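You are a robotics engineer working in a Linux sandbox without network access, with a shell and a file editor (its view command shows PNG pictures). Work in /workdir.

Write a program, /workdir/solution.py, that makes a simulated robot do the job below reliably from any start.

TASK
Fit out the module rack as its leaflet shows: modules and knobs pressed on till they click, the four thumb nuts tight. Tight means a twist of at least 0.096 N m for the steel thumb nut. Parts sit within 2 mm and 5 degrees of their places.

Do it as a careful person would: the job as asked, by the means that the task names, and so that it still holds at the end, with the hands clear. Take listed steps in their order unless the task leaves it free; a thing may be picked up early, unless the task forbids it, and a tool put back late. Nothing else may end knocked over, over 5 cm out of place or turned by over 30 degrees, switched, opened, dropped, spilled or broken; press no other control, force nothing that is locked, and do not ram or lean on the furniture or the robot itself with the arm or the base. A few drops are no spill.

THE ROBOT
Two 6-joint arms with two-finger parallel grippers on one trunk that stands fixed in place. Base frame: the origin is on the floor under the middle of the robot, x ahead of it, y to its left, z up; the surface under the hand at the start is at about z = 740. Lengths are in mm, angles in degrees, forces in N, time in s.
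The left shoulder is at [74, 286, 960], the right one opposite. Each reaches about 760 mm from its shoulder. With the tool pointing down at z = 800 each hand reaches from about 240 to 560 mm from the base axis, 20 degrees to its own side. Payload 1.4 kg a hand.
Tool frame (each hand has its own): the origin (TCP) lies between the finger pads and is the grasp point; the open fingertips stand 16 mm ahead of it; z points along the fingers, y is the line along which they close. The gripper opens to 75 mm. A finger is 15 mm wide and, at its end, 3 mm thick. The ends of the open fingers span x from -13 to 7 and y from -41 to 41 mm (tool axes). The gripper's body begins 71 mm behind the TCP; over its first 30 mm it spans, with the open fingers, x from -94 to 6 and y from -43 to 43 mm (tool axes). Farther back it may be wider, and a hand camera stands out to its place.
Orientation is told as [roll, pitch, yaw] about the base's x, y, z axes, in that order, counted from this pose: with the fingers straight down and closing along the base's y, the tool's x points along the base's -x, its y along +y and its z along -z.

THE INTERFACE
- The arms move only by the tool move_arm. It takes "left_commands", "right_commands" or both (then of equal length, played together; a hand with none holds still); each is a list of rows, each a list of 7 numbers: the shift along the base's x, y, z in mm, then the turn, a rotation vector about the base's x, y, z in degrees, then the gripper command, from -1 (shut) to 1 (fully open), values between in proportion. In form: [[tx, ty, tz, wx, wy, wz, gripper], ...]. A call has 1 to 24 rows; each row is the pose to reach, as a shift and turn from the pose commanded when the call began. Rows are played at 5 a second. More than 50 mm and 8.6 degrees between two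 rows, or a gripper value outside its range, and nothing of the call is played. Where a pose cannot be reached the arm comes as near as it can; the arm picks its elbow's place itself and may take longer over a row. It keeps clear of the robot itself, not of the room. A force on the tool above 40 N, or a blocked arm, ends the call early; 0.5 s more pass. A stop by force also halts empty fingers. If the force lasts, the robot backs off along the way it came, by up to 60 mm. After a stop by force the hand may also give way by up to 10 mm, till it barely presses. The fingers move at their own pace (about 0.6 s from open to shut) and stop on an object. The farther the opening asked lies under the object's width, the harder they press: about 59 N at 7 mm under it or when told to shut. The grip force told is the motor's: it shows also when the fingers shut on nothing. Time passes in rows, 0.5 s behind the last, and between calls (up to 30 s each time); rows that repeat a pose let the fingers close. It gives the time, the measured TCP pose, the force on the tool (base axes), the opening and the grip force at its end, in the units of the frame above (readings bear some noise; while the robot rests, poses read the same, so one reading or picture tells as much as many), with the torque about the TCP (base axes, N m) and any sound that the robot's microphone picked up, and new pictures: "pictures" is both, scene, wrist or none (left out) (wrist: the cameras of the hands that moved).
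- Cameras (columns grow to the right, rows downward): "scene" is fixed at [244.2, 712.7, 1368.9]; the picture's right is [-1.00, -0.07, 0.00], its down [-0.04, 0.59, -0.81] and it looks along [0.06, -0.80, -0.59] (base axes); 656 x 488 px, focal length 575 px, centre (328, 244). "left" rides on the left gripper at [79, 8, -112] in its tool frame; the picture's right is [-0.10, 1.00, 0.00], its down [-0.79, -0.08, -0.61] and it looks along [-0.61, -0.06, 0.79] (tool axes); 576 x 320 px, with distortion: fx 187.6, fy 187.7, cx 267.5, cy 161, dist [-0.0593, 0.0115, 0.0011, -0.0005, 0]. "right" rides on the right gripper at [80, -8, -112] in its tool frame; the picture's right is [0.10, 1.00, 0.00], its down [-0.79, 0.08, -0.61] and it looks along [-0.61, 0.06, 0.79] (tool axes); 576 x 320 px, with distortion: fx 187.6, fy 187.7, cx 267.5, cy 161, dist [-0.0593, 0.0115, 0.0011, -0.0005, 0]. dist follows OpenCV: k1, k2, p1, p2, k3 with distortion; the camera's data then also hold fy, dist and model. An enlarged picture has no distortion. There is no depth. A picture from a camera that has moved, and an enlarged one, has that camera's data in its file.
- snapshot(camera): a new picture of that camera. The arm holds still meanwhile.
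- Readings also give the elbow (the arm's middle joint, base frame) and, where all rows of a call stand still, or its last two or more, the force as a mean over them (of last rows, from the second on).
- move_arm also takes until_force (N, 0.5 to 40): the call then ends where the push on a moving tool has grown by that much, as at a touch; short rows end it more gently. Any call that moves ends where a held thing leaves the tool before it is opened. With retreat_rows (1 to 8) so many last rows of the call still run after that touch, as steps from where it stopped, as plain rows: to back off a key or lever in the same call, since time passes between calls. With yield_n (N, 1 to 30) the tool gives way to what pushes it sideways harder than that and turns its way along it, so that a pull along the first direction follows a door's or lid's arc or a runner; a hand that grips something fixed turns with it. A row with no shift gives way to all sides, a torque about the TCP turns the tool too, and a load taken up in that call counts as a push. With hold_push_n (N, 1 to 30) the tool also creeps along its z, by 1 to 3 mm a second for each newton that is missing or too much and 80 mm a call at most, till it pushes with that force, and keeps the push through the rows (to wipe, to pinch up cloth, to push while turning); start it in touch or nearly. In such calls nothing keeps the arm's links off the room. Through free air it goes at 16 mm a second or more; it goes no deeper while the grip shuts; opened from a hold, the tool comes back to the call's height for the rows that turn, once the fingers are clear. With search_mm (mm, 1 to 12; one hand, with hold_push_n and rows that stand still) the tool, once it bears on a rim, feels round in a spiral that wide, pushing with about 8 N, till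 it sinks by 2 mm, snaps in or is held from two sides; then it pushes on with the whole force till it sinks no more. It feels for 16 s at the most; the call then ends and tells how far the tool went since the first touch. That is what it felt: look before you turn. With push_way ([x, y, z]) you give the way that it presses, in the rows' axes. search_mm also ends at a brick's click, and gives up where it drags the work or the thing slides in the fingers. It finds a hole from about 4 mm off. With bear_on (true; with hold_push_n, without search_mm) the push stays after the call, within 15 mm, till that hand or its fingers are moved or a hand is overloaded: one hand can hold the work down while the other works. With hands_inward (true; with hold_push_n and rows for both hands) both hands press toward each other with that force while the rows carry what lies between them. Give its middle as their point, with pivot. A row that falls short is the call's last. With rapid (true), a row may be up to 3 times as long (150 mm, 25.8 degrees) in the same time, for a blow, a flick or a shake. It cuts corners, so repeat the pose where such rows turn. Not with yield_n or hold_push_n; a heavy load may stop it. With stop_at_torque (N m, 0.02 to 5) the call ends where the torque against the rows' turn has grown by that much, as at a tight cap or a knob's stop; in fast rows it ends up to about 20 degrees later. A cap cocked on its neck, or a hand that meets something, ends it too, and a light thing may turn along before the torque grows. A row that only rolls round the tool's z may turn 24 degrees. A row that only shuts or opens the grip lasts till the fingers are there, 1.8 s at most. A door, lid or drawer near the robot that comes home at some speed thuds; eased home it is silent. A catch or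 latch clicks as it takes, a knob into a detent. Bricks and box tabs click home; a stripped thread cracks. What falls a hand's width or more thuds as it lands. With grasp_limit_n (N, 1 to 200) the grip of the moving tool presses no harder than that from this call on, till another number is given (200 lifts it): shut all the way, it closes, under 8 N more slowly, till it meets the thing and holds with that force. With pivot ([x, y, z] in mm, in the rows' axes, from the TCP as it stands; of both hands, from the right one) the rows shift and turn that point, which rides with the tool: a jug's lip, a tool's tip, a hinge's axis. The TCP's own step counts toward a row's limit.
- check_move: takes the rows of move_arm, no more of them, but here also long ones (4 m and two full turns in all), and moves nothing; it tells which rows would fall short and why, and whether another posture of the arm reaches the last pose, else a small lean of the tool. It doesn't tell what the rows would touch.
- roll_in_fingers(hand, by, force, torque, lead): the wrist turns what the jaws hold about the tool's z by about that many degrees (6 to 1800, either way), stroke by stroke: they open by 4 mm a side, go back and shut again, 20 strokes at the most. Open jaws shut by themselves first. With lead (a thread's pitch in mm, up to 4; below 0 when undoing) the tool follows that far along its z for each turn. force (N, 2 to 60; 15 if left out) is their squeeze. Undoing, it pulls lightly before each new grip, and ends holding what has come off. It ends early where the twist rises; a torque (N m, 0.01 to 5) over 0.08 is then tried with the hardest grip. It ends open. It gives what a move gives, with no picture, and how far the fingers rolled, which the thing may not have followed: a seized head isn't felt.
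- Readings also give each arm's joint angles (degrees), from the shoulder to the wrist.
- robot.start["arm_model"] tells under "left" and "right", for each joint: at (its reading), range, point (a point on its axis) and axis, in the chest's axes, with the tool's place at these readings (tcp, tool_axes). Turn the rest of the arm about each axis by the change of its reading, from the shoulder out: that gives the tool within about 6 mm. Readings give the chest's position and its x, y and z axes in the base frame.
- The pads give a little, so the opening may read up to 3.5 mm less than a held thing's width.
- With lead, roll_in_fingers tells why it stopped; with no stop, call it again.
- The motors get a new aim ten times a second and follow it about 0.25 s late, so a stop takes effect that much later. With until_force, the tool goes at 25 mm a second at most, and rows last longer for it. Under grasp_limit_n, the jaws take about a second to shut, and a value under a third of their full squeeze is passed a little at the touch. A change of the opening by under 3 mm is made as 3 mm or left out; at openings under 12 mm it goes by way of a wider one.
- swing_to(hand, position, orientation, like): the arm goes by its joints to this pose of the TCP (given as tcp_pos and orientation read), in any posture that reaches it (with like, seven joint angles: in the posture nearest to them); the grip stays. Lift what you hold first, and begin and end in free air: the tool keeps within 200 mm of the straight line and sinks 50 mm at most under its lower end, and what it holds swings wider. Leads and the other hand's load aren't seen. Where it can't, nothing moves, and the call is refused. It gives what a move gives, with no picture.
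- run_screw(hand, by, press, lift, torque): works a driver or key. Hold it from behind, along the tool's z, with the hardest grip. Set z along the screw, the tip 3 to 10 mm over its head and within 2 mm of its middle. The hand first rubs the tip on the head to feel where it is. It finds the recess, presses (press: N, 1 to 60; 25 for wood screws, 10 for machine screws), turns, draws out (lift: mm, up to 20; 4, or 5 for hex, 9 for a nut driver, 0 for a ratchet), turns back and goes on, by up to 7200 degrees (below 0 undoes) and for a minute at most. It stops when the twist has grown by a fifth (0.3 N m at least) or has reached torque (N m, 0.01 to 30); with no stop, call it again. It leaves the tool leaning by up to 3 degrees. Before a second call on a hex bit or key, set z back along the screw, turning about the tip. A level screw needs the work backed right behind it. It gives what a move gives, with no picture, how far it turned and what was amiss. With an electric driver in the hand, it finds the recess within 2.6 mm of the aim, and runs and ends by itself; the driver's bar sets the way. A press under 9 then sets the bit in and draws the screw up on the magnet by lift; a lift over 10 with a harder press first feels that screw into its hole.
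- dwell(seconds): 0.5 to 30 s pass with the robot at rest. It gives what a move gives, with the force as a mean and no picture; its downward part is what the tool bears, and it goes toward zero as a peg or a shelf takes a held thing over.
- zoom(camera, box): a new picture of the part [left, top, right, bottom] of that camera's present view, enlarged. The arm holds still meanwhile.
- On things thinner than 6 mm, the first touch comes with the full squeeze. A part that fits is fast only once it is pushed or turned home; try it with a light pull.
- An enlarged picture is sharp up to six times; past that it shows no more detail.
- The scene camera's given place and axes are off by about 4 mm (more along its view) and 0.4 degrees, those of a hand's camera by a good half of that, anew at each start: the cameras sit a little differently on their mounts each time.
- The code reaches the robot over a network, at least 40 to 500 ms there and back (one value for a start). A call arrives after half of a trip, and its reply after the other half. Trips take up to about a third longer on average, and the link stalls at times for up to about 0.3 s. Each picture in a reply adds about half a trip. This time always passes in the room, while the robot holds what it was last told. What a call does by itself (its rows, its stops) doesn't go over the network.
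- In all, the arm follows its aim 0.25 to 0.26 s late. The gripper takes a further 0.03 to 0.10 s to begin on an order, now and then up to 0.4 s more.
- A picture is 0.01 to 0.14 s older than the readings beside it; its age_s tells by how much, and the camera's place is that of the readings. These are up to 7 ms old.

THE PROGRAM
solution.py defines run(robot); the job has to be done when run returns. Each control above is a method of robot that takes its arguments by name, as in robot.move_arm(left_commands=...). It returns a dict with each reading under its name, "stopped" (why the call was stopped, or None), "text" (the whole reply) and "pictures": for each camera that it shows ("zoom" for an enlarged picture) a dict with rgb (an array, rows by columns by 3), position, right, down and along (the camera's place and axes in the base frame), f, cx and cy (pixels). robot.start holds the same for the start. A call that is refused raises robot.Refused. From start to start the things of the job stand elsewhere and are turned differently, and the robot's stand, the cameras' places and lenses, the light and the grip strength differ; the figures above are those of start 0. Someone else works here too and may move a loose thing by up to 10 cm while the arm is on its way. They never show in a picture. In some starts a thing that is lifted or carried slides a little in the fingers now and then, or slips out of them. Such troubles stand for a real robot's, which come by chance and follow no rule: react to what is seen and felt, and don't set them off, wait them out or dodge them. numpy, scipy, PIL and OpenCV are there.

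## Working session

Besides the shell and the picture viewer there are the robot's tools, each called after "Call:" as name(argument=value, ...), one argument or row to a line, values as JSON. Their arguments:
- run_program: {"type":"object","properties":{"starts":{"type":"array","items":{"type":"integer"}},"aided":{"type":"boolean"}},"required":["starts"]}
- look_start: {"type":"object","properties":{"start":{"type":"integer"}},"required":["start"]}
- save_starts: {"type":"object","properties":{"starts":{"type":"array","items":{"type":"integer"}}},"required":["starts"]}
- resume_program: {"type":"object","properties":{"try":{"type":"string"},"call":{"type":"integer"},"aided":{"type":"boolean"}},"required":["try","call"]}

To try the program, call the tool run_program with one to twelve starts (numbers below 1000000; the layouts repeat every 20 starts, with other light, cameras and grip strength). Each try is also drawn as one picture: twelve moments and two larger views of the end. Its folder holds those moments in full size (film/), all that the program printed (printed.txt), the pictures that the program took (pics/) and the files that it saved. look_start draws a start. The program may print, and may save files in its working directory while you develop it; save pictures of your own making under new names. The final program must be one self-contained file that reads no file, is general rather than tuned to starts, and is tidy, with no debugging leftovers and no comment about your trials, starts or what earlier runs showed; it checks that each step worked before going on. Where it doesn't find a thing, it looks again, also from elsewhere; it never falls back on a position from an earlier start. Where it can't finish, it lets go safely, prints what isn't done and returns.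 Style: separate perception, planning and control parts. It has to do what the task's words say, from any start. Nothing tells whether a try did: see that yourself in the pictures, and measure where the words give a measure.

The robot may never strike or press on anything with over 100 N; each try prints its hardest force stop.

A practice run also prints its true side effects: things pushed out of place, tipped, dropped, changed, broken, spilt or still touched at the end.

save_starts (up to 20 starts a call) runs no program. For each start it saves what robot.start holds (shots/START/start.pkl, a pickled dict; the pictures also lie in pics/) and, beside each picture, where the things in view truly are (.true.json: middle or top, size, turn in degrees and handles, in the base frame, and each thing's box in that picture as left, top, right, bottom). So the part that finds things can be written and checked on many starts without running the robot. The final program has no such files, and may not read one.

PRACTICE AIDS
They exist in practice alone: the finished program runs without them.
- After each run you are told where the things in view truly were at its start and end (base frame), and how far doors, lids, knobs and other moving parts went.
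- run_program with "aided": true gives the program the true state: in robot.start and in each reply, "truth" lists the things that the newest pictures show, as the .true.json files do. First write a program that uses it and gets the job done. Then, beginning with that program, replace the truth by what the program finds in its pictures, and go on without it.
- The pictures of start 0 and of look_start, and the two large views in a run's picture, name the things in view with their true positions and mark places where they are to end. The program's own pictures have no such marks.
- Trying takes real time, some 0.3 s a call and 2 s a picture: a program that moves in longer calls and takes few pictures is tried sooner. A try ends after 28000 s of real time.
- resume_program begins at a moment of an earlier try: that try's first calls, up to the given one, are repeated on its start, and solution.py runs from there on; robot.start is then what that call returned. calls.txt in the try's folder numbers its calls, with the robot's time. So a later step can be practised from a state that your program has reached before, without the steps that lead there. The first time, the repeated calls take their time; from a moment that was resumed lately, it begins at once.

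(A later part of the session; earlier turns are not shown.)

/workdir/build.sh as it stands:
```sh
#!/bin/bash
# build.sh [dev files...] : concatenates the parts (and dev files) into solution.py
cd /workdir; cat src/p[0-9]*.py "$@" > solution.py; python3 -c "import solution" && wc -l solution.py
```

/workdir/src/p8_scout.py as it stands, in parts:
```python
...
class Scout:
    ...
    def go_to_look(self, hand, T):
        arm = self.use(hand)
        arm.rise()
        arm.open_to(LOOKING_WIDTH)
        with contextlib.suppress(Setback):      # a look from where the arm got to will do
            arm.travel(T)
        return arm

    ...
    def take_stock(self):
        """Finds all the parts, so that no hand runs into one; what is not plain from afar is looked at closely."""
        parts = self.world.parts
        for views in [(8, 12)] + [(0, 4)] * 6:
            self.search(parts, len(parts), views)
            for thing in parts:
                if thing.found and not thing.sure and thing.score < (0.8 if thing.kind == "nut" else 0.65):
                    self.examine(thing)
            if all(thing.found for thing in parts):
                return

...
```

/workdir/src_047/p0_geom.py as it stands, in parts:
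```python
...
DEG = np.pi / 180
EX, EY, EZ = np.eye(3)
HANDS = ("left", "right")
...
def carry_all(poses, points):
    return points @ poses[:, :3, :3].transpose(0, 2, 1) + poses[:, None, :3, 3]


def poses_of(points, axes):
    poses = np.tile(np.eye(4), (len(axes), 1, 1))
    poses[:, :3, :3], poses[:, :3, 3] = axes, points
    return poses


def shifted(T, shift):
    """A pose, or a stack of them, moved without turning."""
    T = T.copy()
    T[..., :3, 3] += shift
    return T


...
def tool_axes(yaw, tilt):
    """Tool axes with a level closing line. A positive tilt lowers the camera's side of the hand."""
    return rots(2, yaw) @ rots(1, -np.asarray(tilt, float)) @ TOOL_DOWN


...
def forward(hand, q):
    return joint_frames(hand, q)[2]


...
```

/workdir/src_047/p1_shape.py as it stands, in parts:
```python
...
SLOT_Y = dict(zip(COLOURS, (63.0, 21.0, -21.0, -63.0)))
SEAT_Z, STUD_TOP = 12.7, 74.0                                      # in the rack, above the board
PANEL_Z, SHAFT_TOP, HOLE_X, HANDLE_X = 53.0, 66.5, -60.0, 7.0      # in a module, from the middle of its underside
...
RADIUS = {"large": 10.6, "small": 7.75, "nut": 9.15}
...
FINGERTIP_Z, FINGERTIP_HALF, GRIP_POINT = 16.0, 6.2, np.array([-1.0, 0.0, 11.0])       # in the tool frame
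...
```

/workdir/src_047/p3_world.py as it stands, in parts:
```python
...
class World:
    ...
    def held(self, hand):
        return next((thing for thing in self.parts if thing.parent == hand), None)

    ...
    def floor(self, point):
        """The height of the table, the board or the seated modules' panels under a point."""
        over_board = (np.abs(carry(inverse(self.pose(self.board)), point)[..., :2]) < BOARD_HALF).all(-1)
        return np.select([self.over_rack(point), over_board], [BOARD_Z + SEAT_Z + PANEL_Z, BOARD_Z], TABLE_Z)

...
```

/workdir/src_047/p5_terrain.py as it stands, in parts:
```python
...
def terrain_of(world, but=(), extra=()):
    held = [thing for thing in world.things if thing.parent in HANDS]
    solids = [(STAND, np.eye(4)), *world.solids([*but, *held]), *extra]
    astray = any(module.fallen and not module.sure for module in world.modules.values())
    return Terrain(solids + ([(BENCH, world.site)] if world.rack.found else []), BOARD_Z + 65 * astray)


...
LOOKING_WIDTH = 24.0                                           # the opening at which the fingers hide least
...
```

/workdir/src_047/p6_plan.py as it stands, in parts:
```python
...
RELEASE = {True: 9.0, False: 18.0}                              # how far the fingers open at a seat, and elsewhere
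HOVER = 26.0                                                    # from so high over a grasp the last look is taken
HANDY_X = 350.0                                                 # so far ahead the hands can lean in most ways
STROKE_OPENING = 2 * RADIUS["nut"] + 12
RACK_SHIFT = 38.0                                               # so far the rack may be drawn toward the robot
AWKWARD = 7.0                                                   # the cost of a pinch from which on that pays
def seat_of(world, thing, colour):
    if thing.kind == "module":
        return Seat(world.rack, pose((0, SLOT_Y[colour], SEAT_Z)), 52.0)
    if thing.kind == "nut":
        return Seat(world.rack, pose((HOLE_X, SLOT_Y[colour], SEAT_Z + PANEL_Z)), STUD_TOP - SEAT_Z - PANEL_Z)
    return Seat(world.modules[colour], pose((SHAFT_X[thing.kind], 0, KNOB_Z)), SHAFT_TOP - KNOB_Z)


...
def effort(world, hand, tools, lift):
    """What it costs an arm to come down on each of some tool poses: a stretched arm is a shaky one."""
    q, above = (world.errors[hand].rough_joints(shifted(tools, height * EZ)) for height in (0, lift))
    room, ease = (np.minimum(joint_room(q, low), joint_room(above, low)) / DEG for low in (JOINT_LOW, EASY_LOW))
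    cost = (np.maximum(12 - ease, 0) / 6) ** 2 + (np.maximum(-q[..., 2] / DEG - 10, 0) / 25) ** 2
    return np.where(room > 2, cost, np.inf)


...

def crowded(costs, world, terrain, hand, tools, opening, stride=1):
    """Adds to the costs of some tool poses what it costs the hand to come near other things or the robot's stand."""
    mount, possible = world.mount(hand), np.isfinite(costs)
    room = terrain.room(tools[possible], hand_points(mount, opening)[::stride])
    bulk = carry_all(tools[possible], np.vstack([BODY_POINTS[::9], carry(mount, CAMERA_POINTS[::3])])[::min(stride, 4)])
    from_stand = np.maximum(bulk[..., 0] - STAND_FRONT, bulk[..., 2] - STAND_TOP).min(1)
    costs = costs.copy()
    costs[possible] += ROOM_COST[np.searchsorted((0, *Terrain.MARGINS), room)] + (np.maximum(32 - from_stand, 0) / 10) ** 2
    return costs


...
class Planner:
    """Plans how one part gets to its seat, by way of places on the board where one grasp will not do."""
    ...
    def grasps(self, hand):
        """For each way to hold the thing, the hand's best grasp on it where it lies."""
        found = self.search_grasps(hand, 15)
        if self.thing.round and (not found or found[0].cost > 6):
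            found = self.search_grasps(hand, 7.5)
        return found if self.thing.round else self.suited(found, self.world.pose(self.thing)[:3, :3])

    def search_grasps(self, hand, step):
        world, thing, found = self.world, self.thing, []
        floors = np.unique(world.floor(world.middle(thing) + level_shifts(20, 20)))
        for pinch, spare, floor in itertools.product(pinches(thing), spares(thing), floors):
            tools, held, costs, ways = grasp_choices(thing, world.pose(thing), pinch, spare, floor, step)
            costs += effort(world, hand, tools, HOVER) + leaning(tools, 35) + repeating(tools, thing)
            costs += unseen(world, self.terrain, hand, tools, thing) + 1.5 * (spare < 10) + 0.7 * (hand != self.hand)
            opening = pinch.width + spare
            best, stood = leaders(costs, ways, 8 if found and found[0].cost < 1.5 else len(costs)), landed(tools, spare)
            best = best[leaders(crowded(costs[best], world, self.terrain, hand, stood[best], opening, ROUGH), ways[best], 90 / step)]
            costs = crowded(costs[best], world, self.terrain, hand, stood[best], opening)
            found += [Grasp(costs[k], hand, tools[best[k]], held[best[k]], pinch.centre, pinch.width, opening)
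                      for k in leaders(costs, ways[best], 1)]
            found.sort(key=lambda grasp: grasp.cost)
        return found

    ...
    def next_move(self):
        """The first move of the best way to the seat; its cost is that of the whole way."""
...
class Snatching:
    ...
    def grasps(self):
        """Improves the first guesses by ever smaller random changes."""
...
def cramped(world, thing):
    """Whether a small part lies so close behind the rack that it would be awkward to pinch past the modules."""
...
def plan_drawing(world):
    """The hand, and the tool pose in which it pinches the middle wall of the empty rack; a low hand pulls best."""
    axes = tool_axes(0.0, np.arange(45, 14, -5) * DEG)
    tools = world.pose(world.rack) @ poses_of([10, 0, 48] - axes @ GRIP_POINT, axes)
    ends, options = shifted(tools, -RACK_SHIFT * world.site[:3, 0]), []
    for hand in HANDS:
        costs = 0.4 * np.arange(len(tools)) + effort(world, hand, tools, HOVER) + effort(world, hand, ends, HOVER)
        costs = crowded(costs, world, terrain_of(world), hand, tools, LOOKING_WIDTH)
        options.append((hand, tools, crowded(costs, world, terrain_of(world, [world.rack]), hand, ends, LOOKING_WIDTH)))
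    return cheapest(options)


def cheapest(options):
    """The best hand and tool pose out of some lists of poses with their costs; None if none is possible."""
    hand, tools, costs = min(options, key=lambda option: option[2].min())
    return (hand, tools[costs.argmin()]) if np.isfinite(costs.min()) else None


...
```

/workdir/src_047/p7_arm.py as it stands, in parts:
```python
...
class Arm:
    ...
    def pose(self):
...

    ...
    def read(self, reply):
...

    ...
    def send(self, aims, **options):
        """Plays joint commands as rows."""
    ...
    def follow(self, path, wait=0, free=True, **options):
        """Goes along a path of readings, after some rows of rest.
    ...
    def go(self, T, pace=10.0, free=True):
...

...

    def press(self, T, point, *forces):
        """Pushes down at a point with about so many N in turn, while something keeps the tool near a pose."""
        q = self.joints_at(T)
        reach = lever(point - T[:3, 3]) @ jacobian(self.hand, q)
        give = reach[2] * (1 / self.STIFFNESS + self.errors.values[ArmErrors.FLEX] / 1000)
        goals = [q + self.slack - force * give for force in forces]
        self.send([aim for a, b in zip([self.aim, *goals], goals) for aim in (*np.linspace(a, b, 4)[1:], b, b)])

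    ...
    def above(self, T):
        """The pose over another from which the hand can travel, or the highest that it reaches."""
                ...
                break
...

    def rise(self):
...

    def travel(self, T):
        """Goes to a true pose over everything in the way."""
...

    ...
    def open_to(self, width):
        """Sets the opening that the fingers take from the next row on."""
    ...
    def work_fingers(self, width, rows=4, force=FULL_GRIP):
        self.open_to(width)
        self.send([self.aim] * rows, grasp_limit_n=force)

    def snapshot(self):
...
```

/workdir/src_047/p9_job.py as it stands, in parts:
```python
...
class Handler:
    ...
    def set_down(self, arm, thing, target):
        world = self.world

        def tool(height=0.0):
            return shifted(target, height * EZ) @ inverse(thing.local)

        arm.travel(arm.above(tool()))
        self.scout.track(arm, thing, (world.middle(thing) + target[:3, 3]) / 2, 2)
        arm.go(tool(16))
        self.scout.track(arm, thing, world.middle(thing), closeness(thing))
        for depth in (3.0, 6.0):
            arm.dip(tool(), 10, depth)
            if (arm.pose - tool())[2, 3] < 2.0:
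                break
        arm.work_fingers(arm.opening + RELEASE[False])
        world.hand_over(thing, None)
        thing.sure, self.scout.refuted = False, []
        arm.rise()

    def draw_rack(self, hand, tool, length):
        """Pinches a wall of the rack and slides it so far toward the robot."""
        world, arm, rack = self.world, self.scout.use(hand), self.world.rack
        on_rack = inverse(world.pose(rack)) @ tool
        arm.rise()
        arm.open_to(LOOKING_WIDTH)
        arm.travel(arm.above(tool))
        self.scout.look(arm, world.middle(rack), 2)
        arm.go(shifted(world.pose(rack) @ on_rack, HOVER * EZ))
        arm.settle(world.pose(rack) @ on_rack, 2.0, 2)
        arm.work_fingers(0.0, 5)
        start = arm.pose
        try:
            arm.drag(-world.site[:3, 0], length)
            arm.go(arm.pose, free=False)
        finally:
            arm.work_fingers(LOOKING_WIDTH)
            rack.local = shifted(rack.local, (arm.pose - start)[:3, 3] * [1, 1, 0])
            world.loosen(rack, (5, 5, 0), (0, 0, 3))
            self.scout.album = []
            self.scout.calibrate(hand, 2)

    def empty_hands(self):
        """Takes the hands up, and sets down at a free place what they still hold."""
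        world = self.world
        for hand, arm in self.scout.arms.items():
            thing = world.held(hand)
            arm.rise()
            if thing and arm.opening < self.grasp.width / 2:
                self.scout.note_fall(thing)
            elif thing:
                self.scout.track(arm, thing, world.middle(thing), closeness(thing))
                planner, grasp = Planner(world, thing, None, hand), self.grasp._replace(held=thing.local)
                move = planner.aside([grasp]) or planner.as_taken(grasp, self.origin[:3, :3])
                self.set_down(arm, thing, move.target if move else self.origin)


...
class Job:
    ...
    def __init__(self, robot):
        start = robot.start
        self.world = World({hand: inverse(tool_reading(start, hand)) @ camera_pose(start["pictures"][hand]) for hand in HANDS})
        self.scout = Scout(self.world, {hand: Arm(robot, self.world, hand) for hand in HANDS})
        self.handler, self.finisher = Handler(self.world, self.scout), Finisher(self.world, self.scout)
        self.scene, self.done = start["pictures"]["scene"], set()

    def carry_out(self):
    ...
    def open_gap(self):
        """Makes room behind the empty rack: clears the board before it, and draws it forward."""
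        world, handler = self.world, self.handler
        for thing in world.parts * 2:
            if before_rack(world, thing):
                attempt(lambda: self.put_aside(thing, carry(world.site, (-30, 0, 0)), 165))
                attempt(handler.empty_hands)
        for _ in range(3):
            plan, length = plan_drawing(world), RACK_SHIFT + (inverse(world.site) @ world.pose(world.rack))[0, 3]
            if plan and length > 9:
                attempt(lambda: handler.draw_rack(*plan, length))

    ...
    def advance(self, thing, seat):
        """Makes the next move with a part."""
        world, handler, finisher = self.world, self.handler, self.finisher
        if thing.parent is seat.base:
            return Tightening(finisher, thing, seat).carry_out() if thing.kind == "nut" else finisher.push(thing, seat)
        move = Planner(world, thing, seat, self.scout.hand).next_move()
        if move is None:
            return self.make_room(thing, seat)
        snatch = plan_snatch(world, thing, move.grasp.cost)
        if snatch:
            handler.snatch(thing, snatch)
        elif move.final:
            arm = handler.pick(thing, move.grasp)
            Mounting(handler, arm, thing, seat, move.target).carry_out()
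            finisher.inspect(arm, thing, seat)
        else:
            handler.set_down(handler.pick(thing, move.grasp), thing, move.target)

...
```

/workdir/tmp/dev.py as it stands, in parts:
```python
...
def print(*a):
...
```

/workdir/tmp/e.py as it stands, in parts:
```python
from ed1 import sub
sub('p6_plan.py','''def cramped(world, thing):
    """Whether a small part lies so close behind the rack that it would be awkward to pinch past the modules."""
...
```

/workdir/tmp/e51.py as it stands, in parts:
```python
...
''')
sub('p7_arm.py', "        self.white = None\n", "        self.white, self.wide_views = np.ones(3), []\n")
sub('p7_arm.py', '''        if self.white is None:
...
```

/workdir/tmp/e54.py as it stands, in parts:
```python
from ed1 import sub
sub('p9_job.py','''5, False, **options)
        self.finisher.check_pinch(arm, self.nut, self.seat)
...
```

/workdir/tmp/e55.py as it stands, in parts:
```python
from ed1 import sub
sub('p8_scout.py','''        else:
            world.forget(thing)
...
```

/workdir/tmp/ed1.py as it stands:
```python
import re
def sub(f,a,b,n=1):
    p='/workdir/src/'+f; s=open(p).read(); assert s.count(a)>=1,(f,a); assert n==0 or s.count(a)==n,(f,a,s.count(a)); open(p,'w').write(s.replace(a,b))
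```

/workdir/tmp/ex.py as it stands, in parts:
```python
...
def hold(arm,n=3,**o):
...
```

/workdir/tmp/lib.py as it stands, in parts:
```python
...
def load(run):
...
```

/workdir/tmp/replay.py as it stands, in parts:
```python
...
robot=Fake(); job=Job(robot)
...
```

```bash
cd /workdir/tmp && export OPENBLAS_NUM_THREADS=1 && cp -r ../src ../src_048 && (cd .. && timeout 500 python3 tmp/replay.py src_048 runs/048_start407 996 | tail -2) && python3 - <<'E'
from ed1 import sub
sub('p7_arm.py', """        self.open_to(width)
        self.send([self.aim] * rows, grasp_limit_n=force)
""", """        \"\"\"Fingers that scrape on something may stop the arm; it then gives way, and they go on.\"\"\"
        self.open_to(width)
        for _ in range(3):
            with contextlib.suppress(Setback):
                return self.send([self.aim] * rows, grasp_limit_n=force)
""")
sub('p7_arm.py', """    def press(self, T, point, *forces):
""", """    def ease(self):
        \"\"\"Takes the load off a hand that bears on something.\"\"\"
        self.follow([self.q], free=False)

    def press(self, T, point, *forces):
""")
sub('p9_job.py', """                break
        arm.work_fingers(arm.opening + RELEASE[False])
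""", """                break
        arm.ease()
        arm.work_fingers(arm.opening + RELEASE[False])
""")
sub('p9_job.py', """            thing = world.held(hand)
            arm.rise()
""", """            thing = world.held(hand)
            if arm.grip == -1 and not thing:
                arm.work_fingers(arm.opening + RELEASE[True])
            arm.rise()
""")
sub('p9_job.py', '''        """Takes the hands up, and sets down at a free place what they still hold."""''',
 '''        """Lets go of what is not to be lifted, takes the hands up, and sets down at a free place what they still hold."""''')
sub('p9_job.py', '''        """Pinches a wall of the rack and slides it so far toward the robot."""''', '''        """Pinches the rack and slides it so far toward the robot."""''')
sub('p9_job.py', """        arm.open_to(LOOKING_WIDTH)
        arm.travel(arm.above(tool))
""", """        arm.open_to(DRAWING_OPENING)
        arm.travel(arm.above(tool))
""")
sub('p9_job.py', """            arm.go(arm.pose, free=False)
        finally:
            arm.work_fingers(LOOKING_WIDTH)
""", """            arm.ease()
        finally:
            arm.work_fingers(DRAWING_OPENING)
""")
sub('p6_plan.py', """STROKE_OPENING = 2 * RADIUS["nut"] + 12
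""", """STROKE_OPENING, DRAWING_OPENING = 2 * RADIUS["nut"] + 12, 38.0
""")
sub('p6_plan.py', '''    """The hand, and the tool pose in which it pinches the middle wall of the empty rack; a low hand pulls best."""
    axes = tool_axes(0.0, np.arange(45, 14, -5) * DEG)
    tools = world.pose(world.rack) @ poses_of([10, 0, 48] - axes @ GRIP_POINT, axes)
    ends, options = shifted(tools, -RACK_SHIFT * world.site[:3, 0]), []
    for hand in HANDS:
        costs = 0.4 * np.arange(len(tools)) + effort(world, hand, tools, HOVER) + effort(world, hand, ends, HOVER)
        costs = crowded(costs, world, terrain_of(world), hand, tools, LOOKING_WIDTH)
        options.append((hand, tools, crowded(costs, world, terrain_of(world, [world.rack]), hand, ends, LOOKING_WIDTH)))
    return cheapest(options)
''', '''    """The hand, and the tool pose in which it pinches the rack by its middle wall, or once filled by a module's handle."""
    mounted, options = [thing for thing in world.parts if thing.found and not thing.loose], []
    handles = [(HANDLE_X, SLOT_Y[colour], SEAT_Z + PANEL_Z + 11) for colour in ("blue", "yellow")]
    axes = tool_axes(0.0, np.arange(45, 14, -5) * DEG)          # a low hand pulls best
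    for hand, point in itertools.product(HANDS, handles if mounted else [(10, 0, 48)]):
        tools = world.pose(world.rack) @ poses_of(point - axes @ GRIP_POINT, axes)
        ends = shifted(tools, -RACK_SHIFT * world.site[:3, 0])
        costs = 0.4 * np.arange(len(tools)) + effort(world, hand, tools, HOVER) + effort(world, hand, ends, HOVER)
        for poses, gone in ((tools, []), (ends, [world.rack, *mounted])):
            costs = crowded(costs, world, terrain_of(world, gone), hand, poses, DRAWING_OPENING)
        options.append((hand, tools, costs))
    return cheapest(options)
''')
sub('p6_plan.py', """            opening = pinch.width + spare
            best, stood""", """            opening = pinch.width + spare
            costs += straddling(world, tools, opening, floor)
            best, stood""")
sub('p6_plan.py', """def crowded(costs, world""", '''def straddling(world, tools, opening, floor):
    """What it costs if an open finger stands over the board while it is to close at the level of the table."""
    tips = carry_all(tools, FINGERTIP_Z * EZ + np.outer([-0.5, 0.5], opening * EY))
    return 4.0 * (world.floor(tips) > floor).any(1)


def crowded(costs, world''')
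sub('p9_job.py', """        self.scene, self.done = start["pictures"]["scene"], set()
""", """        self.scene, self.done, self.gap_opened = start["pictures"]["scene"], set(), False
""")
sub('p9_job.py', '''        """Makes room behind the empty rack: clears the board before it, and draws it forward."""
        world, handler = self.world, self.handler
''', '''        """Makes room behind the rack: clears the board before it, and draws it forward."""
        world, handler, self.gap_opened = self.world, self.handler, True
''')
sub('p9_job.py', """        move = Planner(world, thing, seat, self.scout.hand).next_move()
        if move is None:
            return self.make_room""", """        if not self.gap_opened and cramped(world, thing):
            return self.open_gap()
        move = Planner(world, thing, seat, self.scout.hand).next_move()
        if move is None:
            return self.make_room""")
sub('p8_scout.py', """                if thing.found and not thing.sure and thing.score < (0.8 if thing.kind == "nut" else 0.65):
""", """                if thing.found and not thing.sure and (thing.kind == "nut" or thing.score < 0.65):
""")
E
cd .. && ./build.sh && cat > tmp/t_plan.py <<'E'
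import sys,glob,pickle
for f in sorted(glob.glob('/workdir/src/p[0-9]*.py')): exec(compile(open(f).read(),f,'exec'))
def hpose(T): return 'yaw%.0f tilt%.0f roll%.0f' % (np.arctan2(-T[0, 1], T[1, 1]) / DEG, np.arcsin(-T[2, 0]) / DEG, np.arcsin(T[2, 1]) / DEG)
w,pic,hand,op=pickle.load(open(sys.argv[1],'rb'))
t=[k for k in w.parts if str(k)==sys.argv[2]][0]
p=Planner(w,t,seat_of(w,t,t.colour or 'red'),hand)
for h in HANDS:
    for g in p.grasps(h)[:7]: print(h,'%.1f'%g.cost,g.opening,hpose(g.tool),g.centre)
m=p.next_move(); print('MOVE',m.cost,m.grasp.cost,m.final,m.grasp.hand,hpose(m.grasp.tool))
d=plan_drawing(w); print(d and (d[0],hpose(d[1]),d[1][:3,3]))
E
python3 tmp/t_plan.py tmp/st_048_start407_996.pkl "blue small knob"
```

```text
Setback: the red large knob is not as it was last seen.
saved 996
3054 solution.py
left 2.8 31.5 yaw-141 tilt23 roll15 [0.   0.   8.65]
left 2.9 31.5 yaw39 tilt-1 roll-0 [ 0.    0.   12.85]
left 3.2 31.5 yaw-156 tilt15 roll16 [0.   0.   8.65]
left 3.4 31.5 yaw39 tilt-15 roll-15 [0.   0.   8.65]
left 3.5 31.5 yaw39 tilt-8 roll-15 [0.   0.   8.65]
left 3.6 31.5 yaw-126 tilt8 roll0 [ 0.    0.   12.85]
left 3.9 31.5 yaw39 tilt-8 roll-0 [ 0.    0.   12.85]
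right 3.5 31.5 yaw54 tilt-1 roll-0 [ 0.    0.   12.85]
right 3.6 31.5 yaw39 tilt-8 roll-15 [0.   0.   8.65]
right 3.6 31.5 yaw-36 tilt-14 roll14 [0.   0.   8.65]
right 4.1 31.5 yaw54 tilt7 roll-0 [ 0.    0.   12.85]
right 4.5 31.5 yaw-66 tilt-7 roll-1 [ 0.    0.   12.85]
right 4.9 31.5 yaw39 tilt-1 roll-15 [0.   0.   8.65]
right 5.0 24.5 yaw54 tilt-1 roll-0 [ 0.    0.   12.85]
MOVE 5.543049402452167 2.8488271995016317 True left yaw-141 tilt23 roll15
('left', 'yaw2 tilt45 roll0', array([474.11033138,  44.86990259, 834.03384638]))
```

```bash
cd /workdir/tmp && export OPENBLAS_NUM_THREADS=1 && python3 - <<'E'
from ed1 import sub
sub('p6_plan.py', """    tips = carry_all(tools, FINGERTIP_Z * EZ + np.outer([-0.5, 0.5], opening * EY))
    return 4.0 * (world.floor(tips) > floor).any(1)
""", """    tips = np.array([(i * FINGERTIP_HALF, k * (opening / 2 + 3), FINGERTIP_Z) for i in (-1, 1) for k in (-1, 1)])
    return 4.0 * (world.floor(carry_all(tools, tips)) > floor).any(1)
""")
E
cd .. && python3 tmp/t_plan.py tmp/st_048_start407_996.pkl "blue small knob"
```

```text
left 2.9 31.5 yaw39 tilt-1 roll-0 [ 0.    0.   12.85]
left 3.6 31.5 yaw-126 tilt8 roll0 [ 0.    0.   12.85]
left 3.9 31.5 yaw39 tilt-8 roll-0 [ 0.    0.   12.85]
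left 4.4 24.5 yaw39 tilt-1 roll-0 [ 0.    0.   12.85]
left 4.7 31.5 yaw-126 tilt16 roll0 [ 0.    0.   12.85]
left 5.0 24.5 yaw-171 tilt8 roll1 [0.   0.   8.65]
left 5.1 31.5 yaw-171 tilt8 roll16 [0.   0.   8.65]
right 3.5 31.5 yaw54 tilt-1 roll-0 [ 0.    0.   12.85]
right 4.1 31.5 yaw54 tilt7 roll-0 [ 0.    0.   12.85]
right 4.5 31.5 yaw-66 tilt-7 roll-1 [ 0.    0.   12.85]
right 5.0 24.5 yaw54 tilt-1 roll-0 [ 0.    0.   12.85]
right 5.1 31.5 yaw54 tilt14 roll-0 [ 0.    0.   12.85]
right 5.6 24.5 yaw54 tilt7 roll-0 [ 0.    0.   12.85]
right 5.8 31.5 yaw-66 tilt-14 roll-1 [ 0.    0.   12.85]
MOVE 8.51448837487223 6.10695278520143 True left yaw-126 tilt23 roll0
('left', 'yaw2 tilt45 roll0', array([474.11033138,  44.86990259, 834.03384638]))
```

```bash
cd /workdir && export OPENBLAS_NUM_THREADS=1 && grep -l " DRAWN" runs/04[1-8]_start*/trace.txt | sed 's/.*start\([0-9]*\).*/\1/' | awk '{print $1%20}' | sort -n | uniq -c | tr '\n' ';'; cat > tmp/late.py <<'E'

_cramped = cramped
def cramped(world, thing):
    return all(m.fitted for m in world.modules.values()) and _cramped(world, thing)
E
./build.sh tmp/dev.py tmp/late.py
```

```text
      2 7;      5 11;      2 12;      4 13;      1 14;      2 15;      1 16;      1 17;      1 19;3156 solution.py
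```

Call:
run_program(
  starts=[427,431,432,433,434,435],
)

```text
start 427: the program ran to its end; ended at 2354 s after 1088 calls; force stops 0; side effects: none; picture: runs/049_start427/film.png
truly, at the start (base frame, mm): red module middle [492.0, -219.0, 770.0], turned 90.0 degrees; large red knob middle [403.0, -107.0, 758.0], turned 1.0 degrees; small red knob middle [364.0, 102.0, 758.0], turned -2.0 degrees; steel thumb nut middle [335.0, 60.0, 756.0], turned 115.0 degrees; blue module middle [554.0, 177.0, 770.0], turned -106.0 degrees; large blue knob middle [638.0, 50.0, 751.0], turned 95.0 degrees; small blue knob middle [276.0, -84.0, 748.0], turned -156.0 degrees; steel thumb nut middle [403.0, 107.0, 756.0], turned -169.0 degrees; yellow module middle [521.0, -150.0, 786.0], turned -90.0 degrees; large yellow knob middle [361.0, -67.0, 758.0], turned 88.0 degrees; small yellow knob middle [308.0, -129.0, 758.0], turned 58.0 degrees; steel thumb nut middle [370.0, 18.0, 756.0], turned -178.0 degrees; green module middle [438.0, 280.0, 770.0], turned -91.0 degrees; large green knob middle [275.0, -46.0, 753.0], turned -93.0 degrees; small green knob middle [427.0, 333.0, 758.0], turned -141.0 degrees; steel thumb nut middle [409.0, -43.0, 756.0], turned -154.0 degrees
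truly, at the end (base frame, mm): red module middle [478.0, 87.0, 799.0], turned -87.0 degrees; large red knob middle [452.0, 86.0, 826.0], turned 62.0 degrees; small red knob middle [524.0, 90.0, 826.0], turned -18.0 degrees; steel thumb nut middle [420.0, 42.0, 822.0], turned -161.0 degrees; blue module middle [480.0, 45.0, 799.0], turned -87.0 degrees; large blue knob middle [454.0, 44.0, 826.0], turned 157.0 degrees; small blue knob middle [526.0, 48.0, 826.0], turned 15.0 degrees; steel thumb nut middle [418.0, 84.0, 822.0], turned -129.0 degrees; yellow module middle [482.0, 3.0, 799.0], turned -87.0 degrees; large yellow knob middle [456.0, 2.0, 826.0], turned 89.0 degrees; small yellow knob middle [528.0, 6.0, 826.0], turned -31.0 degrees; steel thumb nut middle [422.0, 1.0, 822.0], turned 159.0 degrees; green module middle [484.0, -39.0, 799.0], turned -87.0 degrees; large green knob middle [458.0, -40.0, 826.0], turned -10.0 degrees; small green knob middle [530.0, -36.0, 826.0], turned -104.0 degrees; steel thumb nut middle [424.0, -41.0, 822.0], turned -69.0 degrees
[105] Setback: the red module is not as it was last seen.
[1088] The rack is fitted out.

start 431: the program ran to its end; ended at 2043 s after 967 calls; force stops 0; side effects: none; picture: runs/049_start431/film.png
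truly, at the start (base frame, mm): red module middle [521.0, -325.0, 786.0], turned -90.0 degrees; large red knob middle [318.0, -180.0, 758.0], turned -84.0 degrees; small red knob middle [613.0, -29.0, 758.0], turned -103.0 degrees; steel thumb nut middle [377.0, -144.0, 756.0], turned -105.0 degrees; blue module middle [521.0, 90.0, 786.0], turned -90.0 degrees; large blue knob middle [428.0, 113.0, 758.0], turned 80.0 degrees; small blue knob middle [298.0, -113.0, 758.0], turned -170.0 degrees; steel thumb nut middle [611.0, 26.0, 756.0], turned 170.0 degrees; yellow module middle [513.0, -223.0, 770.0], turned 85.0 degrees; large yellow knob middle [407.0, -208.0, 758.0], turned 28.0 degrees; small yellow knob middle [359.0, -248.0, 758.0], turned 147.0 degrees; steel thumb nut middle [361.0, 104.0, 756.0], turned -136.0 degrees; green module middle [568.0, 178.0, 770.0], turned 54.0 degrees; large green knob middle [366.0, -303.0, 758.0], turned 96.0 degrees; small green knob middle [271.0, 102.0, 748.0], turned 104.0 degrees; steel thumb nut middle [354.0, 0.0, 756.0], turned -54.0 degrees
truly, at the end (base frame, mm): red module middle [481.0, -17.0, 799.0], turned -89.0 degrees; large red knob middle [455.0, -17.0, 826.0], turned 11.0 degrees; small red knob middle [527.0, -16.0, 826.0], turned -113.0 degrees; steel thumb nut middle [423.0, -144.0, 822.0], turned -177.0 degrees; blue module middle [482.0, -59.0, 799.0], turned -89.0 degrees; large blue knob middle [456.0, -59.0, 826.0], turned 58.0 degrees; small blue knob middle [540.0, -58.0, 824.0], turned 91.0 degrees; steel thumb nut middle [422.0, -60.0, 822.0], turned -92.0 degrees; yellow module middle [482.0, -101.0, 799.0], turned -89.0 degrees; large yellow knob middle [456.0, -101.0, 826.0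], turned -6.0 degrees; small yellow knob middle [528.0, -100.0, 826.0], turned 72.0 degrees; steel thumb nut middle [421.0, -18.0, 822.0], turned -108.0 degrees; green module middle [483.0, -143.0, 799.0], turned -89.0 degrees; large green knob middle [457.0, -144.0, 826.0], turned -141.0 degrees; small green knob middle [529.0, -142.0, 826.0], turned 160.0 degrees; steel thumb nut middle [423.0, -102.0, 822.0], turned -48.0 degrees
[357] Setback: the left arm does not reach that pose.
[967] The rack is fitted out.

start 432: the program ran to its end; ended at 2288 s after 1079 calls; force stops 0; side effects: none; picture: runs/049_start432/film.png
truly, at the start (base frame, mm): red module middle [601.0, -302.0, 770.0], turned 74.0 degrees; large red knob middle [310.0, -28.0, 758.0], turned -177.0 degrees; small red knob middle [403.0, 15.0, 758.0], turned 175.0 degrees; steel thumb nut middle [351.0, -10.0, 756.0], turned 160.0 degrees; blue module middle [521.0, 140.0, 786.0], turned -90.0 degrees; large blue knob middle [350.0, 105.0, 758.0], turned 137.0 degrees; small blue knob middle [452.0, -296.0, 758.0], turned 149.0 degrees; steel thumb nut middle [614.0, 47.0, 756.0], turned -123.0 degrees; yellow module middle [538.0, -167.0, 770.0], turned -83.0 degrees; small yellow knob middle [314.0, 59.0, 758.0], turned -62.0 degrees; steel thumb nut middle [380.0, -226.0, 756.0], turned -97.0 degrees; green module middle [525.0, 250.0, 770.0], turned 151.0 degrees; large green knob middle [399.0, -268.0, 758.0], turned 125.0 degrees; small green knob middle [374.0, 184.0, 758.0], turned -103.0 degrees; steel thumb nut middle [427.0, 108.0, 756.0], turned 6.0 degrees; grey project board middle [451.0, -30.0, 745.0], turned -90.0 degrees
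truly, at the end (base frame, mm): red module middle [475.0, 37.0, 799.0], turned -86.0 degrees; large red knob middle [449.0, 35.0, 826.0], turned -117.0 degrees; small red knob middle [521.0, 40.0, 826.0], turned -47.0 degrees; steel thumb nut middle [421.0, -51.0, 822.0], turned 75.0 degrees; blue module middle [478.0, -5.0, 799.0], turned -85.0 degrees; large blue knob middle [452.0, -7.0, 826.0], turned -110.0 degrees; small blue knob middle [524.0, -2.0, 826.0], turned -95.0 degrees; steel thumb nut middle [418.0, -9.0, 822.0], turned 92.0 degrees; yellow module middle [481.0, -47.0, 799.0], turned -86.0 degrees; large yellow knob middle [455.0, -49.0, 826.0], turned -18.0 degrees; small yellow knob middle [527.0, -44.0, 826.0], turned -67.0 degrees; steel thumb nut middle [424.0, -93.0, 822.0], turned 28.0 degrees; green module middle [484.0, -89.0, 799.0], turned -86.0 degrees; large green knob middle [458.0, -91.0, 826.0], turned 137.0 degrees; small green knob middle [529.0, -86.0, 826.0], turned -104.0 degrees; steel thumb nut middle [415.0, 33.0, 822.0], turned 100.0 degrees
[253] Setback: something keeps the fingers from the green module.
[466] Setback: the left arm stopped: stopped in row 2 (left hand): the arm was blocked; the commanded pose is now the measured one.
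[1079] The rack is fitted out.

start 433: the program ran to its end; ended at 3334 s after 1326 calls; force stops 0; side effects: none; picture: runs/049_start433/film.png
truly, at the start (base frame, mm): red module middle [521.0, -225.0, 786.0], turned -90.0 degrees; large red knob middle [406.0, 195.0, 758.0], turned -139.0 degrees; small red knob middle [408.0, 6.0, 758.0], turned -84.0 degrees; steel thumb nut middle [358.0, -1.0, 756.0], turned -5.0 degrees; blue module middle [521.0, 190.0, 786.0], turned -90.0 degrees; large blue knob middle [372.0, -107.0, 758.0], turned -127.0 degrees; small blue knob middle [265.0, -48.0, 748.0], turned -95.0 degrees; steel thumb nut middle [353.0, 131.0, 756.0], turned -26.0 degrees; yellow module middle [543.0, -127.0, 770.0], turned 92.0 degrees; large yellow knob middle [406.0, -154.0, 758.0], turned -108.0 degrees; small yellow knob middle [402.0, 85.0, 758.0], turned -63.0 degrees; steel thumb nut middle [627.0, -16.0, 749.0], turned 89.0 degrees; green module middle [619.0, 301.0, 770.0], turned -11.0 degrees; large green knob middle [408.0, -208.0, 758.0], turned -124.0 degrees; small green knob middle [397.0, 360.0, 748.0], turned 180.0 degrees; steel thumb nut middle [358.0, 183.0, 756.0], turned 59.0 degrees
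truly, at the end (base frame, mm): red module middle [470.0, 89.0, 799.0], turned -87.0 degrees; large red knob middle [444.0, 87.0, 826.0], turned -145.0 degrees; small red knob middle [516.0, 91.0, 826.0], turned 25.0 degrees; steel thumb nut middle [412.0, 44.0, 822.0], turned 110.0 degrees; blue module middle [472.0, 47.0, 799.0], turned -88.0 degrees; large blue knob middle [446.0, 45.0, 826.0], turned -72.0 degrees; small blue knob middle [518.0, 49.0, 826.0], turned 55.0 degrees; steel thumb nut middle [414.0, 2.0, 822.0], turned -143.0 degrees; yellow module middle [474.0, 5.0, 799.0], turned -86.0 degrees; large yellow knob middle [448.0, 3.0, 826.0], turned 176.0 degrees; small yellow knob middle [520.0, 7.0, 826.0], turned 46.0 degrees; steel thumb nut middle [416.0, -40.0, 822.0], turned 13.0 degrees; green module middle [476.0, -37.0, 799.0], turned -87.0 degrees; large green knob middle [450.0, -39.0, 826.0], turned -21.0 degrees; small green knob middle [522.0, -35.0, 826.0], turned 67.0 degrees; steel thumb nut middle [410.0, 86.0, 822.0], turned 61.0 degrees
[379] Setback: the thumb nut is not as it was last seen.
[1252] Setback: the green small knob is not as it was last seen.
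[1326] The rack is fitted out.

start 434: the program ran to its end; ended at 2338 s after 1132 calls; force stops 0; side effects: none; picture: runs/049_start434/film.png
truly, at the start (base frame, mm): red module middle [521.0, -175.0, 786.0], turned -90.0 degrees; large red knob middle [339.0, 65.0, 758.0], turned -13.0 degrees; small red knob middle [351.0, 249.0, 758.0], turned 39.0 degrees; blue module middle [549.0, 234.0, 770.0], turned 78.0 degrees; large blue knob middle [400.0, 148.0, 758.0], turned -121.0 degrees; small blue knob middle [401.0, -137.0, 758.0], turned -64.0 degrees; steel thumb nut middle [394.0, 87.0, 756.0], turned -124.0 degrees; yellow module middle [521.0, -100.0, 786.0], turned -90.0 degrees; large yellow knob middle [328.0, 19.0, 758.0], turned 33.0 degrees; small yellow knob middle [314.0, -37.0, 758.0], turned -48.0 degrees; steel thumb nut middle [643.0, -72.0, 746.0], turned 41.0 degrees; green module middle [503.0, 364.0, 770.0], turned -72.0 degrees; large green knob middle [322.0, -139.0, 758.0], turned -61.0 degrees; small green knob middle [293.0, 255.0, 758.0], turned 88.0 degrees; steel thumb nut middle [425.0, -72.0, 756.0], turned 34.0 degrees; grey project board middle [451.0, 70.0, 745.0], turned -90.0 degrees
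truly, at the end (base frame, mm): red module middle [487.0, 139.0, 799.0], turned -83.0 degrees; large red knob middle [462.0, 136.0, 826.0], turned 68.0 degrees; small red knob middle [533.0, 144.0, 826.0], turned 55.0 degrees; steel thumb nut middle [432.0, 91.0, 822.0], turned 104.0 degrees; blue module middle [492.0, 97.0, 799.0], turned -83.0 degrees; large blue knob middle [466.0, 94.0, 826.0], turned -115.0 degrees; small blue knob middle [538.0, 103.0, 826.0], turned -35.0 degrees; steel thumb nut middle [428.0, 132.0, 822.0], turned 33.0 degrees; yellow module middle [496.0, 55.0, 799.0], turned -84.0 degrees; large yellow knob middle [471.0, 53.0, 826.0], turned 159.0 degrees; small yellow knob middle [542.0, 60.0, 826.0], turned 79.0 degrees; steel thumb nut middle [441.0, 7.0, 822.0], turned -1.0 degrees; green module middle [501.0, 14.0, 799.0], turned -84.0 degrees; large green knob middle [475.0, 11.0, 826.0], turned 7.0 degrees; small green knob middle [547.0, 19.0, 826.0], turned -6.0 degrees; steel thumb nut middle [437.0, 49.0, 822.0], turned 129.0 degrees
[394] Setback: the left arm stopped: stopped in row 2 (left hand): the arm was blocked; the commanded pose is now the measured one.
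[431] Setback: the left arm stopped: stopped in row 2 (left hand): the arm was blocked; the commanded pose is now the measured one.
[469] Setback: the left arm stopped: stopped in row 2 (left hand): the arm was blocked; the commanded pose is now the measured one.
[1132] The rack is fitted out.

start 435: the program ran to its end; ended at 2559 s after 1258 calls; force stops 0; side effects: none; picture: runs/049_start435/film.png
truly, at the start (base frame, mm): red module middle [522.0, -229.0, 770.0], turned -84.0 degrees; small red knob middle [458.0, 202.0, 758.0], turned -141.0 degrees; steel thumb nut middle [344.0, 63.0, 756.0], turned 17.0 degrees; blue module middle [435.0, 164.0, 770.0], turned -87.0 degrees; large blue knob middle [282.0, 186.0, 758.0], turned 86.0 degrees; small blue knob middle [372.0, -203.0, 758.0], turned 18.0 degrees; steel thumb nut middle [592.0, -7.0, 746.0], turned -136.0 degrees; yellow module middle [471.0, -150.0, 786.0], turned -90.0 degrees; large yellow knob middle [327.0, 19.0, 758.0], turned -75.0 degrees; small yellow knob middle [277.0, -81.0, 758.0], turned 24.0 degrees; steel thumb nut middle [390.0, 215.0, 756.0], turned 139.0 degrees; green module middle [478.0, 304.0, 770.0], turned -75.0 degrees; large green knob middle [257.0, -253.0, 758.0], turned -33.0 degrees; small green knob middle [216.0, 199.0, 748.0], turned -88.0 degrees; steel thumb nut middle [277.0, -12.0, 756.0], turned -50.0 degrees; grey project board middle [401.0, 20.0, 745.0], turned -90.0 degrees
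truly, at the end (base frame, mm): red module middle [429.0, 82.0, 799.0], turned -87.0 degrees; large red knob middle [403.0, 80.0, 826.0], turned 145.0 degrees; small red knob middle [475.0, 84.0, 826.0], turned -179.0 degrees; steel thumb nut middle [369.0, 78.0, 822.0], turned 16.0 degrees; blue module middle [431.0, 40.0, 799.0], turned -86.0 degrees; large blue knob middle [405.0, 38.0, 826.0], turned 27.0 degrees; small blue knob middle [477.0, 43.0, 826.0], turned -50.0 degrees; steel thumb nut middle [376.0, -48.0, 822.0], turned -68.0 degrees; yellow module middle [434.0, -2.0, 799.0], turned -86.0 degrees; large yellow knob middle [408.0, -4.0, 826.0], turned -66.0 degrees; small yellow knob middle [479.0, 1.0, 826.0], turned -11.0 degrees; steel thumb nut middle [374.0, -6.0, 822.0], turned 144.0 degrees; green module middle [436.0, -44.0, 799.0], turned -86.0 degrees; large green knob middle [410.0, -46.0, 826.0], turned 39.0 degrees; small green knob middle [482.0, -41.0, 826.0], turned -69.0 degrees; steel thumb nut middle [371.0, 36.0, 822.0], turned -167.0 degrees
[137] Setback: the left arm stopped: stopped in row 7 (left hand): the held thing left the tool; the commanded pose is now the measured one.
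[365] Setback: the left arm stopped: stopped in row 2 (left hand): the arm was blocked; the commanded pose is now the measured one.
[403] Setback: the left arm stopped: stopped in row 2 (left hand): the arm was blocked; the commanded pose is now the measured one.
[468] Setback: the thumb nut is not as it was last seen.
[1258] The rack is fitted out.
```

```bash
cd /workdir; grep -n "FIT small\|FIT large green" runs/049_start431/trace.txt; a=$(grep "FIT small red" runs/049_start431/trace.txt | sed 's/^\[\([0-9]*\).*/\1/'); b=$(grep "FIT small blue" runs/049_start431/trace.txt | sed 's/^\[\([0-9]*\).*/\1/'); awk -F'[][]' -v a=$a -v b=$b '$2>=a && $2<=b+1' runs/049_start431/trace.txt | grep -v "NOPLAN\|verdict" | cut -c1-190
```

```text
819:[766] FIT large green True 1660.50 cpu 3.31
870:[836] FIT small red True 1790.70 cpu 10.93
901:[866] FIT small blue True 1846.60 cpu 2.58
928:[891] FIT small yellow True 1891.20 cpu 2.69
993:[964] FIT small green True 2034.00 cpu 6.08
[836]     see l f734 cam [-0.1 -0.2 -0.4  0.  -0.  -0. ] R0.81 rm0.72 bm0.23 ym0.73 gm0.78 rsk0.65
[836]    height 0.04
[836] FIT small red True 1790.70 cpu 10.93
[839]     see l f693 cam [ 0.2  0.1 -0.  -0.   0.  -0.1] B0.85
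[839]  examined blue small knob [-185.   -30.     8.7] a0 0.86
[839]  PLAN blue small knob final cost 3.6/0.9 right w16/32 yaw109 tilt22 roll0 -> [46. 21. 67.] a0 yaw31 tilt23 roll-0 cpu 0
[844]     see r f529 cam [ 0.1 -0.  -0.  -0.  -0.1 -0.1] B0.82 bsk0.80
[845]    go [-0.8 -0.6  0.3 -0.   0.2 -0.1]
[846]     see r f734 cam [-0.3  0.   0.2 -0.  -0.  -0. ] B0.83 bsk0.78
[847]    dip [-0.6 -0.1 -0.5  0.1  0.1 -0.2] F[0.  0.2 2. ] Mz 0.02 op 31.6
[848]    fingers F[-0.2 -0.3  3.2] Mz 0.02 op 14.8 moved [ 0.4  0.3 -0.2]
[849]     see r f739 cam [-0.5 -0.   0.4 -0.  -0.  -0. ] bsk0.70 held [-1.1  0.1 -0.4 -0.  -0.5  0. ]
[851]     see r f739 cam [ 0.5 -0.1 -0.3 -0.  -0.   0.2] B0.85 bsk0.74 held [-0.   0.  -0.  -0.1 -0.1  0. ]
[851]  PICKED blue small knob [-1.   0.1 -1.1 -0.1 -0.4  0. ] 1823.10
[853]     see r f356 cam [ 0.9 -0.5 -0.   0.   0.   0.1] R0.84 B0.85 rm0.79 bm0.61 ym0.79 gm0.82 rlk0.72 blk0.76 rsk0.77 bsk0.62 held [-0.  -0.   0.   0.1 -0.1 -0. ]
[854]    go [ 1.6 -0.9  0.2  0.1 -0.4 -0.1]
[855]     see r f738 cam [ 0.1  0.1  0.1 -0.  -0.1  0. ] R0.87 B0.86 rm0.80 bm0.31 ym0.77 rsk0.76 bsk0.59 held [-0.   0.  -0.1 -0.  -0.1  0. ]
[856]    go [ 0.5 -0.4  1.4 -0.  -0.1 -0.1]
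[857]     see r f738 cam [ 0.2 -0.   0.1 -0.  -0.1 -0. ] R0.87 rm0.81 bm0.31 ym0.79 rsk0.77 bsk0.61 held [-0.   0.   0.  -0.1 -0.   0. ]
[858]    dip [ 0.6 -1.4 -0.2  0.1 -0.  -0. ] gap [-1.2  1.6 11.5] F[-1.5 -0.4  4.5] Mz 0.06 op 14.8
[858]    felt 0.07
[859]    go [-1.9  1.1 -1.8 -0.2  0.3  0.2]
[860]     see r f739 cam [-0.2  0.4 -0.1 -0.   0.   0. ] R0.87 rm0.81 bm0.29 ym0.79 rsk0.75 bsk0.63 held [ 0.1 -0.  -0.1 -0.   0.1  0. ]
[861]     ! {'heard': 'snap'}
[861]    dip [ 1.6  0.  -2.4  0.2 -0.4  0. ] gap [1.7 0.1 9. ] F[-1.9 -0.8  4.5] Mz -0.07 op 14.8
[862]    press (3.0,) [ 1.7  0.1  6.1  0.2 -0.4  0. ] gap [1.8 0.2 8.8] F[2.7 2.3 5.8] Mz -0.04 op 14.8
[863]    press (14, 0.0) [ 2.4  0.5  9.4  0.4 -0.7 -0. ] gap [2.6 0.6 9.4] F[-2.1 -0.2  3.3] Mz -0.03 op 14.8
[864]    fingers F[-1.8 -0.3  1.3] Mz -0.03 op 23.8 moved [-0.1 -0.1 -2.8]
[864]  MOUNTED blue small knob True 1844.40
[865]    go [-1.  -1.2 -5.5 -0.3  0.6 -0.1]
[866]     see r f737 cam [ 0.1  0.1 -0.3 -0.1  0.1 -0. ] R0.87 B0.86 rm0.84 bm0.73 ym0.80 rsk0.79 bsk0.14
[866]    height 9.43
[866] FIT small blue True 1846.60 cpu 2.58
```

```bash
cd /workdir && export OPENBLAS_NUM_THREADS=1 && python3 tmp/mm.py tmp/m_a.png 2 1.1 runs/049_start431/o0836.jpg runs/049_start431/o0857.jpg runs/049_start431/o0860.jpg runs/049_start431/o0866.jpg; awk -F'[][]' '$2>=815 && $2<=836' runs/049_start431/trace.txt | grep -v "NOPLAN\|verdict" | cut -c1-150; grep -h "heard" runs/04[3-9]_start*/trace.txt | sed "s/.*'heard': //" | cut -c1-40 | sort | uniq -c
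```

```text
[815]    dip [ 0.2 -1.3  0.4 -0.3 -0.1 -0.3] F[ 0.3 -0.5  1.6] Mz 0.03 op 31.3
[816]    fingers F[1.6 0.3 2.8] Mz 0.04 op 14.8 moved [ 1.7  0.1 -1.6]
[817]     see l f739 cam [ 0.9  0.9 -0.3 -0.   0.  -0.1] R0.69 rsk0.35 held [-0.6  0.  -0.3  0.2  0.9 -0.1]
[819]     see l f739 cam [-0.2  0.3 -0.7 -0.1 -0.1  0. ] rm0.82 rsk0.56 held [-1.  -0.2 -0.9  0.3 -1.1 -0.2]
[819]  PICKED red small knob [-0.4 -0.2 -3.6  0.4  0.4 -0.3] 1763.70
[822]     see l f357 cam [ 0.  -0.2 -0.1  0.   0.2  0. ] R0.71 rm0.72 bm0.47 ym0.72 gm0.74 tn0.78 rlk0.75 blk0.64 ylk0.71 glk0.71 rsk0.70 held [-0.2 -
[823]    go [-1.2  0.   3.1 -0.1 -0.3 -0.1]
[824]     see l f737 cam [ 0.5 -0.1  0.5 -0.1 -0.2  0.1] R0.69 rm0.74 bm0.22 ym0.74 gm0.75 rsk0.59 held [ 0.1  0.   0.1  0.1  0.1 -0.1]
[825]    go [-1.7  0.9 -0.3 -0.  -0.2 -0.1]
[826]     see l f738 cam [-0.1 -0.1  0.3 -0.  -0.  -0. ] R0.81 rm0.70 bm0.23 ym0.74 gm0.74 rsk0.57 held [ 0.  -0.  -0.   0.1  0.  -0.1]
[827]    dip [ 1.  -1.5 -1.2 -0.5 -0.4 -0.1] gap [ 3.5  0.9 10.6] F[-1.6 -0.2  3.3] Mz 0.05 op 14.8
[827]    felt -0.83
[828]    go [-0.   3.6 -4.   0.2  0.6  0.5]
[829]     see l f739 cam [-0.1  0.2 -0.9  0.   0.  -0. ] R0.78 rm0.68 bm0.26 ym0.74 gm0.71 rsk0.55 held [ 0.2  0.  -0.3 -0.1 -0.2  0.1]
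[829]     find_held 0.50 [-0.8  0.9  0.4 -0.2 -0.6  0. ]
[830]    dip [ 1.  -0.2 -0.7 -0.1 -0.5 -0.2] gap [ 1.1 -0.3  9.7] F[2.3 0.3 3.4] Mz 0.02 op 14.8
[831]    dip [ 0.3 -0.3 -2.7 -0.  -0.5  0.1] gap [-0.1 -0.1  7.4] F[-0.1  1.3  2.5] Mz 0.0 op 14.8
[832]    press (3.0,) [-0.8  0.6  1.6  0.2 -0.2  0.2] gap [-0.7  0.6  2.9] F[-3.   1.9  1.2] Mz 0.02 op 14.8
[833]     ! {'heard': 'snap'}
[833]    press (14, 0.0) [ 0.1  0.4  0.5 -0.1 -0.5  0. ] gap [0.3 0.4 0.6] F[-3.9  2.6 -2.7] Mz 0.04 op 14.8
[834]    fingers F[0.2 0.6 0.1] Mz 0.02 op 23.8 moved [ 0.2 -0.2 -0.1]
[834]  MOUNTED red small knob True 1788.50
[835]    go [ 1.  -0.7 -1.  -0.1 -0.2 -0.1]
[836]     see l f734 cam [-0.1 -0.2 -0.4  0.  -0.  -0. ] R0.81 rm0.72 bm0.23 ym0.73 gm0.78 rsk0.65
[836]    height 0.04
[836] FIT small red True 1790.70 cpu 10.93
     10 'pop'}
    542 'snap'}
      2 'snap, snap'}
      1 'thud'}
```

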